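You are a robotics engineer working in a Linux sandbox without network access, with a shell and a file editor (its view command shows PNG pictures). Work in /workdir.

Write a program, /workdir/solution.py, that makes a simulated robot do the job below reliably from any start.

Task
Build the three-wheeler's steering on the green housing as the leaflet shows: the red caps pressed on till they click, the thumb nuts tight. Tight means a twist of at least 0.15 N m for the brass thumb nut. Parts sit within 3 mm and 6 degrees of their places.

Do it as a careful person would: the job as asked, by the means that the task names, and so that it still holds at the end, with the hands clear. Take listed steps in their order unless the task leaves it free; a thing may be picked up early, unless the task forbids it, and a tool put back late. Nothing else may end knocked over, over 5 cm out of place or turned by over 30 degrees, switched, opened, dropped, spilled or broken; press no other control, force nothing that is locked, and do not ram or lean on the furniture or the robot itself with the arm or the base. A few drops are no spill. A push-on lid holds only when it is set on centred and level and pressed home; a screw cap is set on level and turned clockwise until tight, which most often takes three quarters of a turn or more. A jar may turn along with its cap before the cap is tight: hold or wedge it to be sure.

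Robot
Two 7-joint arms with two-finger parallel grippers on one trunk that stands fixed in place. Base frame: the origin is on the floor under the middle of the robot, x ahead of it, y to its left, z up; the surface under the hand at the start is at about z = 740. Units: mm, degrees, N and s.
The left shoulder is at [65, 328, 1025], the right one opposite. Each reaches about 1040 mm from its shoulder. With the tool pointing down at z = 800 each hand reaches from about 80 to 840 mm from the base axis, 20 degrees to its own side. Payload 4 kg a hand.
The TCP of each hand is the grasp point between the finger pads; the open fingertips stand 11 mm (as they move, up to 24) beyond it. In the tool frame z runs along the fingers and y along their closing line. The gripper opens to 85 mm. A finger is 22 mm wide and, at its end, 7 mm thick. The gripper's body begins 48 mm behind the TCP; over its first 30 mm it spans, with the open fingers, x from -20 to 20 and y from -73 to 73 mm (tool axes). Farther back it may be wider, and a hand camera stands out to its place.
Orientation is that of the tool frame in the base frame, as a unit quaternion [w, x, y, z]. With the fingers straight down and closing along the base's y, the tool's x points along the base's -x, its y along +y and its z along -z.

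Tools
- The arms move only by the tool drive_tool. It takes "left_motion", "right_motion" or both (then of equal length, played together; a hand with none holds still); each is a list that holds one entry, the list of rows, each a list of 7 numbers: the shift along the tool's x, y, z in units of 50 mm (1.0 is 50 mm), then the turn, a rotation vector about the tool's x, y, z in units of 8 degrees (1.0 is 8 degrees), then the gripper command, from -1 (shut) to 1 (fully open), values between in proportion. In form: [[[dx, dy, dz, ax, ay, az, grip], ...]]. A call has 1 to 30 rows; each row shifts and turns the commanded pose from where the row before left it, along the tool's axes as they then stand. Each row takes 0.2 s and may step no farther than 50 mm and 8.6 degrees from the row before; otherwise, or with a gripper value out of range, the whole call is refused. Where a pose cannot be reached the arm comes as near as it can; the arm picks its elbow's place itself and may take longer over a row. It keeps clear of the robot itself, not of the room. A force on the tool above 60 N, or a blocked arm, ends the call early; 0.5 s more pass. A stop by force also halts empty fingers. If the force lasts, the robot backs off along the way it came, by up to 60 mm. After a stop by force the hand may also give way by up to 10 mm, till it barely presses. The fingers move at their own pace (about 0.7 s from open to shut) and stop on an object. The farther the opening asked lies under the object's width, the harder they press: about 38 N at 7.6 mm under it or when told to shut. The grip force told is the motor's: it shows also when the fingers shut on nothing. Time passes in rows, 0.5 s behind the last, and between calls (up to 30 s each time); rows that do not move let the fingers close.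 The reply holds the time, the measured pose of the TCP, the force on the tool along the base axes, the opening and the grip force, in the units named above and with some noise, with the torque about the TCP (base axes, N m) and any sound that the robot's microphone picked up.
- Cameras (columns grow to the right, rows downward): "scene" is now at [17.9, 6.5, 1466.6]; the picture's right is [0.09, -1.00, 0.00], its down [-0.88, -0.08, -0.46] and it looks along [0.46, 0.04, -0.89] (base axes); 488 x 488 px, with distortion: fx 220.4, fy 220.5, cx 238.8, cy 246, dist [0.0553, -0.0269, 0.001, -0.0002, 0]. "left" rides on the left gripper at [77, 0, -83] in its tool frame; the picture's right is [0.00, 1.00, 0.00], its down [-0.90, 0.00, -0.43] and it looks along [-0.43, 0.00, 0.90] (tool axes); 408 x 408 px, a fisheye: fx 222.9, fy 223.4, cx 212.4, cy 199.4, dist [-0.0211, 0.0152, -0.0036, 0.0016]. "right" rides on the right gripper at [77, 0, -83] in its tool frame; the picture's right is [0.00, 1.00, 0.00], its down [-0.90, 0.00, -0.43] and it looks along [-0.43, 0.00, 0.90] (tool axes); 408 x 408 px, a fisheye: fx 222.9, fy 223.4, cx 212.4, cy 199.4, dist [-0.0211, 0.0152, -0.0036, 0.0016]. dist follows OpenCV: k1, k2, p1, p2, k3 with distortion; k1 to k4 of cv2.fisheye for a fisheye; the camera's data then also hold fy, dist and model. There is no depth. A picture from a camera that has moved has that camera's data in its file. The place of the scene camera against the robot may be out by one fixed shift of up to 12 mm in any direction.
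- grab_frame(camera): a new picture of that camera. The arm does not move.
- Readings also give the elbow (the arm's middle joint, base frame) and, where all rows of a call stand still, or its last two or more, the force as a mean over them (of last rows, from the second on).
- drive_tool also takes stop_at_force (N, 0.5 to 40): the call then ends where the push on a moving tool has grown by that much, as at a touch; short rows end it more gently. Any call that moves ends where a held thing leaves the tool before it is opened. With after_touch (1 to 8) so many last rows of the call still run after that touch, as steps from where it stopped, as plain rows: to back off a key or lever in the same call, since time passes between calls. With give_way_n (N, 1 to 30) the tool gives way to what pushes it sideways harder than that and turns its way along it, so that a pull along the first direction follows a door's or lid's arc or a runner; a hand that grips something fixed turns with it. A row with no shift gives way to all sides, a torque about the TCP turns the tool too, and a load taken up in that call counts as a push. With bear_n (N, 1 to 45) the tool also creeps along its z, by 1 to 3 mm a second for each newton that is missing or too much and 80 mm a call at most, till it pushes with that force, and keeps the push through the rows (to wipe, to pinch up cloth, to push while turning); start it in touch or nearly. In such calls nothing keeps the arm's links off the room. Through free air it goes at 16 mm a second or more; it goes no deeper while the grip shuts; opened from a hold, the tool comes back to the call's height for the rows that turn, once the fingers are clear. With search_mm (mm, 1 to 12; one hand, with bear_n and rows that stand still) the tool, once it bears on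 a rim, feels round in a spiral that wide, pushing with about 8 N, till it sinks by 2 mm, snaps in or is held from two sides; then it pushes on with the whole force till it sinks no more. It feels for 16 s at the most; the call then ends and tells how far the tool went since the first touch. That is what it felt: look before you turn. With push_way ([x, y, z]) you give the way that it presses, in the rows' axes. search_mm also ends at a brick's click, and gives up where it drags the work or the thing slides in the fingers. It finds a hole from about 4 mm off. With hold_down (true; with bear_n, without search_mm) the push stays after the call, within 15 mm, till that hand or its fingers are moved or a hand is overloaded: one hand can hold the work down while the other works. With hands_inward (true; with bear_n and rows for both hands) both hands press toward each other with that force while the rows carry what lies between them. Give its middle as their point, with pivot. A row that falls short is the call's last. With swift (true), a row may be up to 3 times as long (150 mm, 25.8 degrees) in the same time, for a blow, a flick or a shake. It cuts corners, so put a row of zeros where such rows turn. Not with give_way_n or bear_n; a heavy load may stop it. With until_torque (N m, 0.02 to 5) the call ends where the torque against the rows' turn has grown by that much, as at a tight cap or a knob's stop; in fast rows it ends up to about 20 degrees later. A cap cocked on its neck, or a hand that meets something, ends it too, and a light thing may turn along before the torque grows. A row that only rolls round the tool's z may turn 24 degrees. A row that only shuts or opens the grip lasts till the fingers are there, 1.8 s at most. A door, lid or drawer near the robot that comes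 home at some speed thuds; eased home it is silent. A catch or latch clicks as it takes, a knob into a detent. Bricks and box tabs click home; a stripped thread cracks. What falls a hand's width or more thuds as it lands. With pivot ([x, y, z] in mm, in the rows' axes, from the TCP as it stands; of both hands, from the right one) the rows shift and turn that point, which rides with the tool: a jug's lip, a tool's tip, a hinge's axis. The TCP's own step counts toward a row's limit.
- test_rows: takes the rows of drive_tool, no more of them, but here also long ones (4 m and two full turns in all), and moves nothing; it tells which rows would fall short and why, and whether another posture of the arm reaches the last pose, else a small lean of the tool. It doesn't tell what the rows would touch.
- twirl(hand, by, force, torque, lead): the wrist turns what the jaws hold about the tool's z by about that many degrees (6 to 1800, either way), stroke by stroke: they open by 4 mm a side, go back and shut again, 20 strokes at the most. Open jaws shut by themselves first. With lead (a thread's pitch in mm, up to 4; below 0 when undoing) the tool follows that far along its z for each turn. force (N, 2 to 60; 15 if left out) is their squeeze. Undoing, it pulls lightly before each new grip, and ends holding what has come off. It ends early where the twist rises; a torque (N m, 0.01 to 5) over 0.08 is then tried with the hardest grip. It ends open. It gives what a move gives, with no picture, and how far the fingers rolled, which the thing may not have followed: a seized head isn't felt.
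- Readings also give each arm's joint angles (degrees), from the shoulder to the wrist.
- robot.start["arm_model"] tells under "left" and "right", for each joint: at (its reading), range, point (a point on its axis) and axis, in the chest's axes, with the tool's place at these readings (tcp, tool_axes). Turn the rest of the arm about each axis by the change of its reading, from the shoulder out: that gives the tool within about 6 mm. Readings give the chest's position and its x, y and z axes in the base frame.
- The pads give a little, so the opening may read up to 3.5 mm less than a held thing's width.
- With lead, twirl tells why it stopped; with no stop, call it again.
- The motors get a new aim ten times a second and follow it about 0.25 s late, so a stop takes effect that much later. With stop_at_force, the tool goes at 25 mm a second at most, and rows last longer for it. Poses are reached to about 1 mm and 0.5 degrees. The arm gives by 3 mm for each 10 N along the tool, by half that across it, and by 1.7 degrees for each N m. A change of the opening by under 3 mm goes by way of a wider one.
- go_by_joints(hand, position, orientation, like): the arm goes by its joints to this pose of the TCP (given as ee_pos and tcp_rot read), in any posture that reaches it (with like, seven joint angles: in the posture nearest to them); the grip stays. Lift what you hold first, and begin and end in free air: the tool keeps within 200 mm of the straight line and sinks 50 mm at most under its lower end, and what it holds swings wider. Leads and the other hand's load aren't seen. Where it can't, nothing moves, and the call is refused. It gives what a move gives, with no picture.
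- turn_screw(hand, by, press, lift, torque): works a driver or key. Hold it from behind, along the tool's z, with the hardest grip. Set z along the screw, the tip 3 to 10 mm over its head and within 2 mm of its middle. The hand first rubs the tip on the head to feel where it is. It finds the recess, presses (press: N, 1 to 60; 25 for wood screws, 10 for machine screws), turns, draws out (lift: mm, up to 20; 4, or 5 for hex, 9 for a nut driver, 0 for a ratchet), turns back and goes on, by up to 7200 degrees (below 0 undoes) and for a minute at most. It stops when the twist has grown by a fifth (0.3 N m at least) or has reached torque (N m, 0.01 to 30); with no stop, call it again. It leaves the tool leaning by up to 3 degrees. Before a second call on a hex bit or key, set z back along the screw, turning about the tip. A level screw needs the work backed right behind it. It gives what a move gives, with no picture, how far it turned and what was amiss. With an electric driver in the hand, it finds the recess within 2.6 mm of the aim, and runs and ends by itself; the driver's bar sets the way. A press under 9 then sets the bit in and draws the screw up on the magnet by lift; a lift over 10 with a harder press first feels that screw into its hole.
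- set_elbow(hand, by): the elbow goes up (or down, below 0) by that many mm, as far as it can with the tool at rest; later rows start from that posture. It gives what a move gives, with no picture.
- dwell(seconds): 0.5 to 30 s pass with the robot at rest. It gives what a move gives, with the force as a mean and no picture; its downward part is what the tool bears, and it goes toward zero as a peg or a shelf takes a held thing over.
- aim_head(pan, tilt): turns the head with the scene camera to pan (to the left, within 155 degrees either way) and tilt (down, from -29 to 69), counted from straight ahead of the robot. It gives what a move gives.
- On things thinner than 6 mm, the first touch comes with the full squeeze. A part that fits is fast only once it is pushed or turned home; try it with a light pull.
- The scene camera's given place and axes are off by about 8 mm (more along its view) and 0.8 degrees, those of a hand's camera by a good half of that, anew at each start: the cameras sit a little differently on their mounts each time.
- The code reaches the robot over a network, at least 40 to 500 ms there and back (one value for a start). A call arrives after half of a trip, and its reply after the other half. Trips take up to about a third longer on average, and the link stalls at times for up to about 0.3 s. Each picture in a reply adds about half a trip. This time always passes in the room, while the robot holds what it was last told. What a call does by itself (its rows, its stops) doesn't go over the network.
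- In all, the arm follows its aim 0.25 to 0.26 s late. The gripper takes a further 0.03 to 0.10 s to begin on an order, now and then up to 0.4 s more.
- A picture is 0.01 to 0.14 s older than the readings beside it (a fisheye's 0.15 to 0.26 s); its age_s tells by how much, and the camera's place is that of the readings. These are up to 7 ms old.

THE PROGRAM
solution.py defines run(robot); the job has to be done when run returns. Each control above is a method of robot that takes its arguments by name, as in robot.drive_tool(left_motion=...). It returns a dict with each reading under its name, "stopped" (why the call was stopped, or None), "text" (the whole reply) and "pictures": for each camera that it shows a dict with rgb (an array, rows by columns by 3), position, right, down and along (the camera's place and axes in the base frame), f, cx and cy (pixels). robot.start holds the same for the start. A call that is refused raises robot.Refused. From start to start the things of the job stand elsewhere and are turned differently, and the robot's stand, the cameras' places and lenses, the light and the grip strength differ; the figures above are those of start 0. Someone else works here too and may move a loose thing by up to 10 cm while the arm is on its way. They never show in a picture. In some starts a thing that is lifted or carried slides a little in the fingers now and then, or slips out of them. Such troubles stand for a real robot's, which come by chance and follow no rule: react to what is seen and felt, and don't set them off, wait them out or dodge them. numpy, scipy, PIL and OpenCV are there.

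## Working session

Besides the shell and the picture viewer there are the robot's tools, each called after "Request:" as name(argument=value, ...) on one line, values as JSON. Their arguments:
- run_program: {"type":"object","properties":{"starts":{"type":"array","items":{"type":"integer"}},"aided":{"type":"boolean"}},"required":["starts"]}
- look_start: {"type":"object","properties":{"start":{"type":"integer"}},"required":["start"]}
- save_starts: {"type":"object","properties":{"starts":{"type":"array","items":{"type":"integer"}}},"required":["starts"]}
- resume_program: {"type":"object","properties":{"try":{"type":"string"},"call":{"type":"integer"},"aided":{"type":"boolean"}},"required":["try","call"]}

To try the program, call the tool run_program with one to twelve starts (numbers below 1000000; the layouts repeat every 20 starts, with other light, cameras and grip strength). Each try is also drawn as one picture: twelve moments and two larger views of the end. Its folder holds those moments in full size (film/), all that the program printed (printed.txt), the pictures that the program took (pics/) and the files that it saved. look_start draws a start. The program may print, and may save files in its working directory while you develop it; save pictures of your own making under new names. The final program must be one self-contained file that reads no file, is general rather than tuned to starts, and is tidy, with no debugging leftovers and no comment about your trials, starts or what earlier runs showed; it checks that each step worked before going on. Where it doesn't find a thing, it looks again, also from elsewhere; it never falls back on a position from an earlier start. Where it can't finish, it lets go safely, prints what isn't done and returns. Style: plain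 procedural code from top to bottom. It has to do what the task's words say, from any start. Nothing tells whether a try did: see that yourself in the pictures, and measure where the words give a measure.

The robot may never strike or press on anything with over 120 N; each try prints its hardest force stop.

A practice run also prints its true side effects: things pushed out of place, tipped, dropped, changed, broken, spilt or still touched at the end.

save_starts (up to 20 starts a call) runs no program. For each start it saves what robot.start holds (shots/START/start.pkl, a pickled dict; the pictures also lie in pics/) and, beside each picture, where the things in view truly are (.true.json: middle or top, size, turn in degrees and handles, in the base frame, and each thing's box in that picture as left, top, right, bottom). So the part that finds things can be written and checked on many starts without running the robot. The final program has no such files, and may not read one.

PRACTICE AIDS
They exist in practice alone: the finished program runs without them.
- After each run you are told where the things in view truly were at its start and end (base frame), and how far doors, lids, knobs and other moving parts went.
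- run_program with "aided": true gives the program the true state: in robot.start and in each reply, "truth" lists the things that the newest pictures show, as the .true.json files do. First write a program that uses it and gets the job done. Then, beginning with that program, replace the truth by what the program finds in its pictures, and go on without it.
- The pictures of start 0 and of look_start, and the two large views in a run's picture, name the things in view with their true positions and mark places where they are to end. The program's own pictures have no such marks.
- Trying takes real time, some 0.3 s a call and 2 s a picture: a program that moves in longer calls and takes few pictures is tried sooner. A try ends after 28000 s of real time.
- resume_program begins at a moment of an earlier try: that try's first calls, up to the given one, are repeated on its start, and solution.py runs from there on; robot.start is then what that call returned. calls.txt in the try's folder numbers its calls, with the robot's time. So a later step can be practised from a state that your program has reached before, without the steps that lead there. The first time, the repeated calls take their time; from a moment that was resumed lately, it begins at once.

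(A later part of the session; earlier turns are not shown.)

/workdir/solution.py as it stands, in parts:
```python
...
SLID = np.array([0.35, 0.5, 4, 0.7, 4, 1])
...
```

View /workdir/runs/045_start241/film.png

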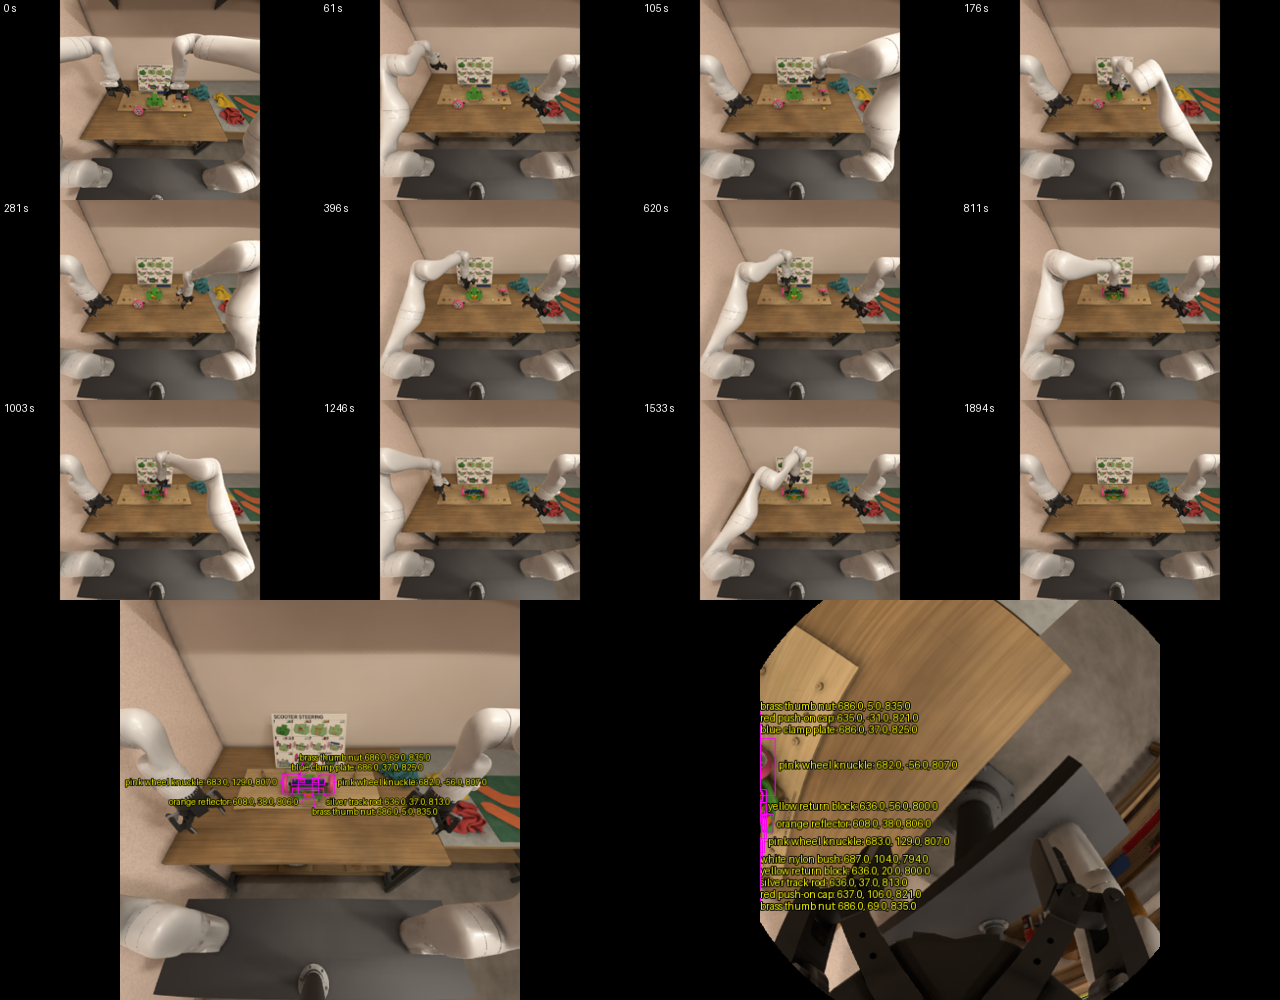

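Request:
run_program(starts=[245,246,247,248,249,250,251,252])

```text
start 245: the program ran to its end; ended at 1904 s after 778 calls; force stops 0; side effects: none; picture: runs/046_start245/film.png
truly, at the start (base frame, mm): white nylon bush middle [516.0, 231.0, 762.0], turned -90.0 degrees; pink wheel knuckle middle [701.0, 502.0, 770.0], turned 65.0 degrees; yellow return block middle [478.0, 195.0, 760.0], turned 24.0 degrees; white nylon bush middle [516.0, -159.0, 762.0], turned -90.0 degrees; pink wheel knuckle middle [881.0, -200.0, 777.0], turned 90.0 degrees; yellow return block middle [664.0, 147.0, 760.0], turned -102.0 degrees; silver track rod middle [655.0, 252.0, 769.0], turned 2.0 degrees; blue clamp plate middle [726.0, -69.0, 766.0], turned -90.0 degrees; orange reflector middle [658.0, -14.0, 766.0], turned -85.0 degrees; red push-on cap middle [516.0, 291.0, 766.0], turned 90.0 degrees; brass thumb nut middle [516.0, 351.0, 766.0], turned 90.0 degrees; red push-on cap middle [516.0, -219.0, 766.0], turned 90.0 degrees; brass thumb nut middle [516.0, -279.0, 766.0], turned 90.0 degrees; green steering housing middle [588.0, 36.0, 811.0], turned -90.0 degrees; steering board middle [616.0, 36.0, 776.0], turned -90.0 degrees
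truly, at the end (base frame, mm): pink wheel knuckle middle [584.0, 128.0, 807.0], turned -91.0 degrees; yellow return block middle [537.0, 54.0, 800.0], turned 90.0 degrees; pink wheel knuckle middle [582.0, -57.0, 807.0], turned -91.0 degrees; yellow return block middle [536.0, 18.0, 800.0], turned 90.0 degrees; silver track rod middle [536.0, 37.0, 813.0], turned 90.0 degrees; blue clamp plate middle [586.0, 36.0, 825.0], turned -91.0 degrees; orange reflector middle [509.0, 36.0, 806.0], turned -90.0 degrees; red push-on cap middle [537.0, 106.0, 821.0], turned 99.0 degrees; brass thumb nut middle [586.0, 68.0, 835.0], turned 57.0 degrees; red push-on cap middle [536.0, -32.0, 821.0], turned 164.0 degrees; brass thumb nut middle [586.0, 4.0, 835.0], turned 81.0 degrees; green steering housing middle [588.0, 36.0, 811.0], turned -90.0 degrees; red towel middle [425.0, -709.0, 759.0], its own corners [[329.0, -760.0, 758.0], [354.0, -628.0, 743.0], [364.0, -631.0, 758.0], [449.0, -781.0, 781.0]], 29% lying open
The steering is built.

start 246: the program ran to its end; ended at 1537 s after 603 calls; force stops 0; side effects: none; picture: runs/046_start246/film.png
truly, at the start (base frame, mm): white nylon bush middle [516.0, 281.0, 762.0], turned -90.0 degrees; pink wheel knuckle middle [637.0, 421.0, 782.0], turned 18.0 degrees; yellow return block middle [676.0, 3.0, 760.0], turned 5.0 degrees; white nylon bush middle [516.0, -109.0, 762.0], turned -90.0 degrees; pink wheel knuckle middle [624.0, -179.0, 782.0], turned 81.0 degrees; yellow return block middle [678.0, 153.0, 760.0], turned -27.0 degrees; silver track rod middle [726.0, 191.0, 772.0], turned -90.0 degrees; blue clamp plate middle [726.0, -19.0, 766.0], turned -90.0 degrees; orange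 reflector middle [605.0, -23.0, 766.0], turned -138.0 degrees; red push-on cap middle [516.0, 341.0, 766.0], turned 90.0 degrees; brass thumb nut middle [516.0, 401.0, 766.0], turned 90.0 degrees; red push-on cap middle [516.0, -169.0, 766.0], turned 90.0 degrees; brass thumb nut middle [516.0, -229.0, 766.0], turned 90.0 degrees; green steering housing middle [588.0, 86.0, 811.0], turned -90.0 degrees; steering board middle [616.0, 86.0, 776.0], turned -90.0 degrees
truly, at the end (base frame, mm): pink wheel knuckle middle [582.0, 179.0, 807.0], turned -90.0 degrees; yellow return block middle [536.0, 68.0, 800.0], turned 91.0 degrees; pink wheel knuckle middle [583.0, -6.0, 807.0], turned -89.0 degrees; yellow return block middle [536.0, 104.0, 800.0], turned 90.0 degrees; silver track rod middle [536.0, 86.0, 813.0], turned -90.0 degrees; blue clamp plate middle [586.0, 87.0, 825.0], turned -90.0 degrees; orange reflector middle [509.0, 86.0, 806.0], turned -90.0 degrees; red push-on cap middle [535.0, 155.0, 821.0], turned 96.0 degrees; brass thumb nut middle [586.0, 118.0, 835.0], turned 52.0 degrees; red push-on cap middle [536.0, 17.0, 821.0], turned 169.0 degrees; brass thumb nut middle [586.0, 54.0, 835.0], turned 56.0 degrees; green steering housing middle [587.0, 86.0, 811.0], turned -90.0 degrees; red towel middle [425.0, -659.0, 759.0], its own corners [[329.0, -710.0, 758.0], [354.0, -578.0, 743.0], [364.0, -581.0, 758.0], [449.0, -731.0, 781.0]], 29% lying open; steering board middle [616.0, 86.0, 776.0], turned -90.0 degrees
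The steering is built.

start 247: the program ran to its end; ended at 1591 s after 670 calls; force stops 0; side effects: none; picture: runs/046_start247/film.png
truly, at the start (base frame, mm): white nylon bush middle [516.0, 231.0, 762.0], turned -90.0 degrees; pink wheel knuckle middle [629.0, 496.0, 770.0], turned 145.0 degrees; yellow return block middle [707.0, 255.0, 760.0], turned 13.0 degrees; white nylon bush middle [516.0, -159.0, 762.0], turned -90.0 degrees; pink wheel knuckle middle [711.0, -316.0, 782.0], turned 73.0 degrees; yellow return block middle [637.0, -137.0, 760.0], turned -45.0 degrees; silver track rod middle [726.0, 141.0, 772.0], turned -90.0 degrees; blue clamp plate middle [726.0, -69.0, 766.0], turned -90.0 degrees; orange reflector middle [428.0, -280.0, 754.0], turned 7.0 degrees; red push-on cap middle [516.0, 291.0, 766.0], turned 90.0 degrees; brass thumb nut middle [516.0, 351.0, 766.0], turned 90.0 degrees; red push-on cap middle [516.0, -219.0, 766.0], turned 90.0 degrees; brass thumb nut middle [516.0, -279.0, 766.0], turned 90.0 degrees; green steering housing middle [587.0, 36.0, 811.0], turned -90.0 degrees; steering board middle [616.0, 36.0, 776.0], turned -90.0 degrees
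truly, at the end (base frame, mm): pink wheel knuckle middle [581.0, 129.0, 807.0], turned -89.0 degrees; yellow return block middle [536.0, 53.0, 800.0], turned -89.0 degrees; pink wheel knuckle middle [584.0, -56.0, 807.0], turned -88.0 degrees; yellow return block middle [536.0, 17.0, 800.0], turned -89.0 degrees; silver track rod middle [536.0, 35.0, 813.0], turned -89.0 degrees; blue clamp plate middle [587.0, 36.0, 825.0], turned -89.0 degrees; orange reflector middle [509.0, 35.0, 806.0], turned -89.0 degrees; red push-on cap middle [535.0, 104.0, 821.0], turned 96.0 degrees; brass thumb nut middle [586.0, 68.0, 835.0], turned 66.0 degrees; red push-on cap middle [537.0, -34.0, 821.0], turned 153.0 degrees; brass thumb nut middle [586.0, 4.0, 835.0], turned 60.0 degrees; green steering housing middle [588.0, 36.0, 811.0], turned -89.0 degrees; red towel middle [425.0, -709.0, 759.0], its own corners [[329.0, -760.0, 758.0], [354.0, -628.0, 743.0], [364.0, -631.0, 758.0], [449.0, -780.0, 781.0]], 29% lying open
The steering is built.

start 248: the program ran to its end; ended at 1539 s after 599 calls; force stops 0; side effects: none; picture: runs/046_start248/film.png
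truly, at the start (base frame, mm): white nylon bush middle [516.0, 281.0, 762.0], turned -90.0 degrees; pink wheel knuckle middle [646.0, 303.0, 782.0], turned -11.0 degrees; yellow return block middle [724.0, 446.0, 760.0], turned 115.0 degrees; white nylon bush middle [516.0, -109.0, 762.0], turned -90.0 degrees; pink wheel knuckle middle [768.0, -277.0, 776.0], turned 39.0 degrees; yellow return block middle [653.0, -28.0, 760.0], turned -16.0 degrees; silver track rod middle [727.0, 211.0, 770.0], turned 66.0 degrees; blue clamp plate middle [726.0, -19.0, 766.0], turned -90.0 degrees; orange reflector middle [497.0, 8.0, 766.0], turned -170.0 degrees; red push-on cap middle [516.0, 341.0, 766.0], turned 90.0 degrees; brass thumb nut middle [516.0, 401.0, 766.0], turned 90.0 degrees; red push-on cap middle [516.0, -169.0, 766.0], turned 90.0 degrees; brass thumb nut middle [516.0, -229.0, 766.0], turned 90.0 degrees; green steering housing middle [587.0, 86.0, 811.0], turned -90.0 degrees; steering board middle [616.0, 86.0, 776.0], turned -90.0 degrees
truly, at the end (base frame, mm): pink wheel knuckle middle [584.0, 179.0, 807.0], turned -92.0 degrees; yellow return block middle [536.0, 105.0, 800.0], turned 89.0 degrees; pink wheel knuckle middle [581.0, -6.0, 807.0], turned -91.0 degrees; yellow return block middle [536.0, 69.0, 800.0], turned 90.0 degrees; silver track rod middle [536.0, 88.0, 813.0], turned 89.0 degrees; blue clamp plate middle [587.0, 86.0, 825.0], turned -91.0 degrees; orange reflector middle [508.0, 87.0, 806.0], turned -90.0 degrees; red push-on cap middle [537.0, 156.0, 821.0], turned 91.0 degrees; brass thumb nut middle [586.0, 118.0, 835.0], turned 65.0 degrees; red push-on cap middle [535.0, 19.0, 821.0], turned 165.0 degrees; brass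 thumb nut middle [586.0, 54.0, 835.0], turned 68.0 degrees; green steering housing middle [587.0, 86.0, 811.0], turned -91.0 degrees; red towel middle [425.0, -659.0, 759.0], its own corners [[329.0, -710.0, 758.0], [354.0, -578.0, 743.0], [364.0, -581.0, 758.0], [449.0, -730.0, 781.0]], 29% lying open; steering board middle [616.0, 86.0, 776.0], turned -90.0 degrees
The steering is built.

start 249: the program ran to its end; ended at 1964 s after 789 calls; force stops 0; side effects: none; picture: runs/046_start249/film.png
truly, at the start (base frame, mm): white nylon bush middle [516.0, 131.0, 762.0], turned -90.0 degrees; pink wheel knuckle middle [574.0, 444.0, 770.0], turned -13.0 degrees; yellow return block middle [449.0, 195.0, 748.0], turned -7.0 degrees; white nylon bush middle [516.0, -259.0, 762.0], turned -90.0 degrees; pink wheel knuckle middle [727.0, -389.0, 782.0], turned -168.0 degrees; yellow return block middle [565.0, -233.0, 760.0], turned 47.0 degrees; silver track rod middle [658.0, 139.0, 769.0], turned 166.0 degrees; blue clamp plate middle [726.0, -169.0, 766.0], turned -90.0 degrees; orange reflector middle [648.0, -142.0, 766.0], turned 71.0 degrees; red push-on cap middle [516.0, 191.0, 766.0], turned 90.0 degrees; brass thumb nut middle [516.0, 251.0, 766.0], turned 90.0 degrees; red push-on cap middle [516.0, -319.0, 766.0], turned 90.0 degrees; brass thumb nut middle [516.0, -379.0, 766.0], turned 90.0 degrees; green steering housing middle [588.0, -64.0, 811.0], turned -90.0 degrees; steering board middle [616.0, -64.0, 776.0], turned -90.0 degrees
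truly, at the end (base frame, mm): pink wheel knuckle middle [583.0, 29.0, 807.0], turned -91.0 degrees; yellow return block middle [537.0, -45.0, 800.0], turned -91.0 degrees; pink wheel knuckle middle [582.0, -156.0, 807.0], turned -90.0 degrees; yellow return block middle [536.0, -81.0, 800.0], turned 89.0 degrees; silver track rod middle [536.0, -63.0, 813.0], turned 89.0 degrees; blue clamp plate middle [587.0, -64.0, 825.0], turned -91.0 degrees; orange reflector middle [509.0, -62.0, 806.0], turned 90.0 degrees; red push-on cap middle [537.0, 6.0, 821.0], turned 112.0 degrees; brass thumb nut middle [586.0, -31.0, 835.0], turned 70.0 degrees; red push-on cap middle [535.0, -132.0, 821.0], turned 169.0 degrees; brass thumb nut middle [586.0, -95.0, 835.0], turned -121.0 degrees; green steering housing middle [588.0, -63.0, 811.0], turned -91.0 degrees
The steering is built.

start 250: the program ran to its end; ended at 1659 s after 721 calls; force stops 0; side effects: none; picture: runs/046_start250/film.png
truly, at the start (base frame, mm): white nylon bush middle [516.0, 231.0, 762.0], turned -90.0 degrees; pink wheel knuckle middle [457.0, 246.0, 777.0], turned -2.0 degrees; yellow return block middle [635.0, 147.0, 760.0], turned 95.0 degrees; white nylon bush middle [516.0, -159.0, 762.0], turned -90.0 degrees; pink wheel knuckle middle [835.0, -224.0, 770.0], turned -5.0 degrees; yellow return block middle [452.0, -12.0, 748.0], turned 79.0 degrees; silver track rod middle [708.0, 219.0, 770.0], turned -84.0 degrees; blue clamp plate middle [726.0, -69.0, 766.0], turned -90.0 degrees; orange reflector middle [668.0, 80.0, 766.0], turned -14.0 degrees; red push-on cap middle [516.0, 291.0, 766.0], turned 90.0 degrees; brass thumb nut middle [516.0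, 351.0, 766.0], turned 90.0 degrees; red push-on cap middle [516.0, -219.0, 766.0], turned 90.0 degrees; brass thumb nut middle [516.0, -279.0, 766.0], turned 90.0 degrees; green steering housing middle [587.0, 36.0, 811.0], turned -90.0 degrees; steering board middle [616.0, 36.0, 776.0], turned -90.0 degrees
truly, at the end (base frame, mm): pink wheel knuckle middle [581.0, 128.0, 807.0], turned -90.0 degrees; yellow return block middle [536.0, 53.0, 800.0], turned 91.0 degrees; pink wheel knuckle middle [583.0, -57.0, 807.0], turned -89.0 degrees; yellow return block middle [537.0, 17.0, 800.0], turned 91.0 degrees; silver track rod middle [536.0, 35.0, 813.0], turned -89.0 degrees; blue clamp plate middle [586.0, 36.0, 825.0], turned -90.0 degrees; orange reflector middle [509.0, 35.0, 806.0], turned 91.0 degrees; red push-on cap middle [535.0, 104.0, 821.0], turned 101.0 degrees; brass thumb nut middle [586.0, 68.0, 835.0], turned 51.0 degrees; red push-on cap middle [537.0, -33.0, 821.0], turned 174.0 degrees; brass thumb nut middle [586.0, 4.0, 835.0], turned 58.0 degrees; green steering housing middle [587.0, 36.0, 811.0], turned -89.0 degrees; red towel middle [425.0, -709.0, 759.0], its own corners [[329.0, -760.0, 758.0], [354.0, -628.0, 743.0], [364.0, -631.0, 758.0], [449.0, -780.0, 781.0]], 29% lying open
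The steering is built.

start 251: the program ran to its end; ended at 1651 s after 632 calls; force stops 0; side effects: none; picture: runs/046_start251/film.png
truly, at the start (base frame, mm): white nylon bush middle [516.0, 231.0, 762.0], turned -90.0 degrees; pink wheel knuckle middle [763.0, 343.0, 781.0], turned -78.0 degrees; yellow return block middle [661.0, 308.0, 760.0], turned 162.0 degrees; white nylon bush middle [516.0, -159.0, 762.0], turned -90.0 degrees; pink wheel knuckle middle [376.0, -50.0, 770.0], turned 7.0 degrees; yellow return block middle [580.0, -343.0, 760.0], turned -177.0 degrees; silver track rod middle [650.0, 201.0, 769.0], turned -39.0 degrees; blue clamp plate middle [726.0, -69.0, 766.0], turned -90.0 degrees; orange reflector middle [517.0, -370.0, 743.0], turned 125.0 degrees; red push-on cap middle [516.0, 291.0, 766.0], turned 90.0 degrees; brass thumb nut middle [516.0, 351.0, 766.0], turned 90.0 degrees; red push-on cap middle [516.0, -219.0, 766.0], turned 90.0 degrees; brass thumb nut middle [516.0, -279.0, 766.0], turned 90.0 degrees; green steering housing middle [587.0, 36.0, 811.0], turned -90.0 degrees
truly, at the end (base frame, mm): pink wheel knuckle middle [581.0, 128.0, 807.0], turned -89.0 degrees; yellow return block middle [535.0, 54.0, 800.0], turned -89.0 degrees; pink wheel knuckle middle [584.0, -57.0, 807.0], turned -88.0 degrees; yellow return block middle [536.0, 17.0, 800.0], turned -89.0 degrees; silver track rod middle [536.0, 35.0, 813.0], turned -89.0 degrees; blue clamp plate middle [586.0, 36.0, 825.0], turned -90.0 degrees; orange reflector middle [508.0, 35.0, 806.0], turned -89.0 degrees; red push-on cap middle [535.0, 103.0, 821.0], turned 109.0 degrees; brass thumb nut middle [586.0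, 68.0, 835.0], turned 66.0 degrees; red push-on cap middle [537.0, -34.0, 821.0], turned 175.0 degrees; brass thumb nut middle [586.0, 4.0, 835.0], turned 67.0 degrees; green steering housing middle [587.0, 36.0, 811.0], turned -89.0 degrees; red towel middle [425.0, -709.0, 759.0], its own corners [[329.0, -760.0, 758.0], [354.0, -628.0, 743.0], [364.0, -631.0, 758.0], [449.0, -780.0, 781.0]], 29% lying open
The steering is built.

start 252: the program ran to its end; ended at 1556 s after 668 calls; force stops 0; side effects: none; picture: runs/046_start252/film.png
truly, at the start (base frame, mm): white nylon bush middle [516.0, 181.0, 762.0], turned -90.0 degrees; pink wheel knuckle middle [616.0, 159.0, 782.0], turned -57.0 degrees; yellow return block middle [509.0, 357.0, 760.0], turned 4.0 degrees; white nylon bush middle [516.0, -209.0, 762.0], turned -90.0 degrees; pink wheel knuckle middle [881.0, -252.0, 770.0], turned -32.0 degrees; yellow return block middle [678.0, -94.0, 760.0], turned -179.0 degrees; silver track rod middle [689.0, 339.0, 769.0], turned -124.0 degrees; blue clamp plate middle [726.0, -119.0, 766.0], turned -90.0 degrees; orange reflector middle [611.0, -320.0, 766.0], turned 178.0 degrees; red push-on cap middle [516.0, 241.0, 766.0], turned 90.0 degrees; brass thumb nut middle [516.0, 301.0, 766.0], turned 90.0 degrees; red push-on cap middle [516.0, -269.0, 766.0], turned 90.0 degrees; brass thumb nut middle [516.0, -329.0, 766.0], turned 90.0 degrees; green steering housing middle [588.0, -14.0, 811.0], turned -90.0 degrees; steering board middle [616.0, -14.0, 776.0], turned -90.0 degrees
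truly, at the end (base frame, mm): pink wheel knuckle middle [581.0, 79.0, 807.0], turned -89.0 degrees; yellow return block middle [536.0, 3.0, 800.0], turned -89.0 degrees; pink wheel knuckle middle [584.0, -106.0, 807.0], turned -89.0 degrees; yellow return block middle [537.0, -33.0, 800.0], turned -89.0 degrees; silver track rod middle [536.0, -15.0, 813.0], turned -89.0 degrees; blue clamp plate middle [586.0, -14.0, 825.0], turned 91.0 degrees; orange reflector middle [509.0, -15.0, 806.0], turned 91.0 degrees; red push-on cap middle [535.0, 54.0, 821.0], turned 117.0 degrees; brass thumb nut middle [586.0, 18.0, 835.0], turned 67.0 degrees; red push-on cap middle [537.0, -84.0, 821.0], turned 170.0 degrees; brass thumb nut middle [586.0, -46.0, 835.0], turned 52.0 degrees
The steering is built.
```

```bash
cd /workdir; for d in runs/046*; do echo -n "${d##*/}: "; awk '{if($4=="twirl") printf "%.0fs  ", $2-p; p=$2}' $d/calls.txt; echo; done; cmp solution.py runs/046_start252/solution.py && cmp solution.py runs/045_start233/solution.py && echo same; grep -c "LOST" runs/041*/log.txt | tr '\n' ' '; echo; grep -c "SLID:" runs/041*/log.txt | tr '\n' ' '
```

```text
046_start245: 71s  71s  40s  61s  71s  52s  
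046_start246: 63s  72s  41s  62s  71s  50s  
046_start247: 63s  70s  48s  61s  72s  53s  
046_start248: 63s  72s  48s  61s  71s  52s  
046_start249: 63s  72s  48s  63s  71s  41s  
046_start250: 63s  70s  39s  61s  71s  51s  
046_start251: 63s  71s  48s  61s  71s  50s  
046_start252: 63s  72s  48s  62s  71s  51s  
same
runs/041_start195/log.txt:0 runs/041_start197/log.txt:0 runs/041_start201/log.txt:2 runs/041_start203/log.txt:0 runs/041_start207/log.txt:0 runs/041_start208/log.txt:0 runs/041_start211/log.txt:0 runs/041_start214/log.txt:0 runs/041_start220/log.txt:1 runs/041_start229/log.txt:0 runs/041_start230/log.txt:0 runs/041_start232/log.txt:0 
runs/041_start195/log.txt:0 runs/041_start197/log.txt:0 runs/041_start201/log.txt:0 runs/041_start203/log.txt:1 runs/041_start207/log.txt:1 runs/041_start208/log.txt:1 runs/041_start211/log.txt:0 runs/041_start214/log.txt:0 runs/041_start220/log.txt:1 runs/041_start229/log.txt:0 runs/041_start230/log.txt:1 runs/041_start232/log.txt:0 
```

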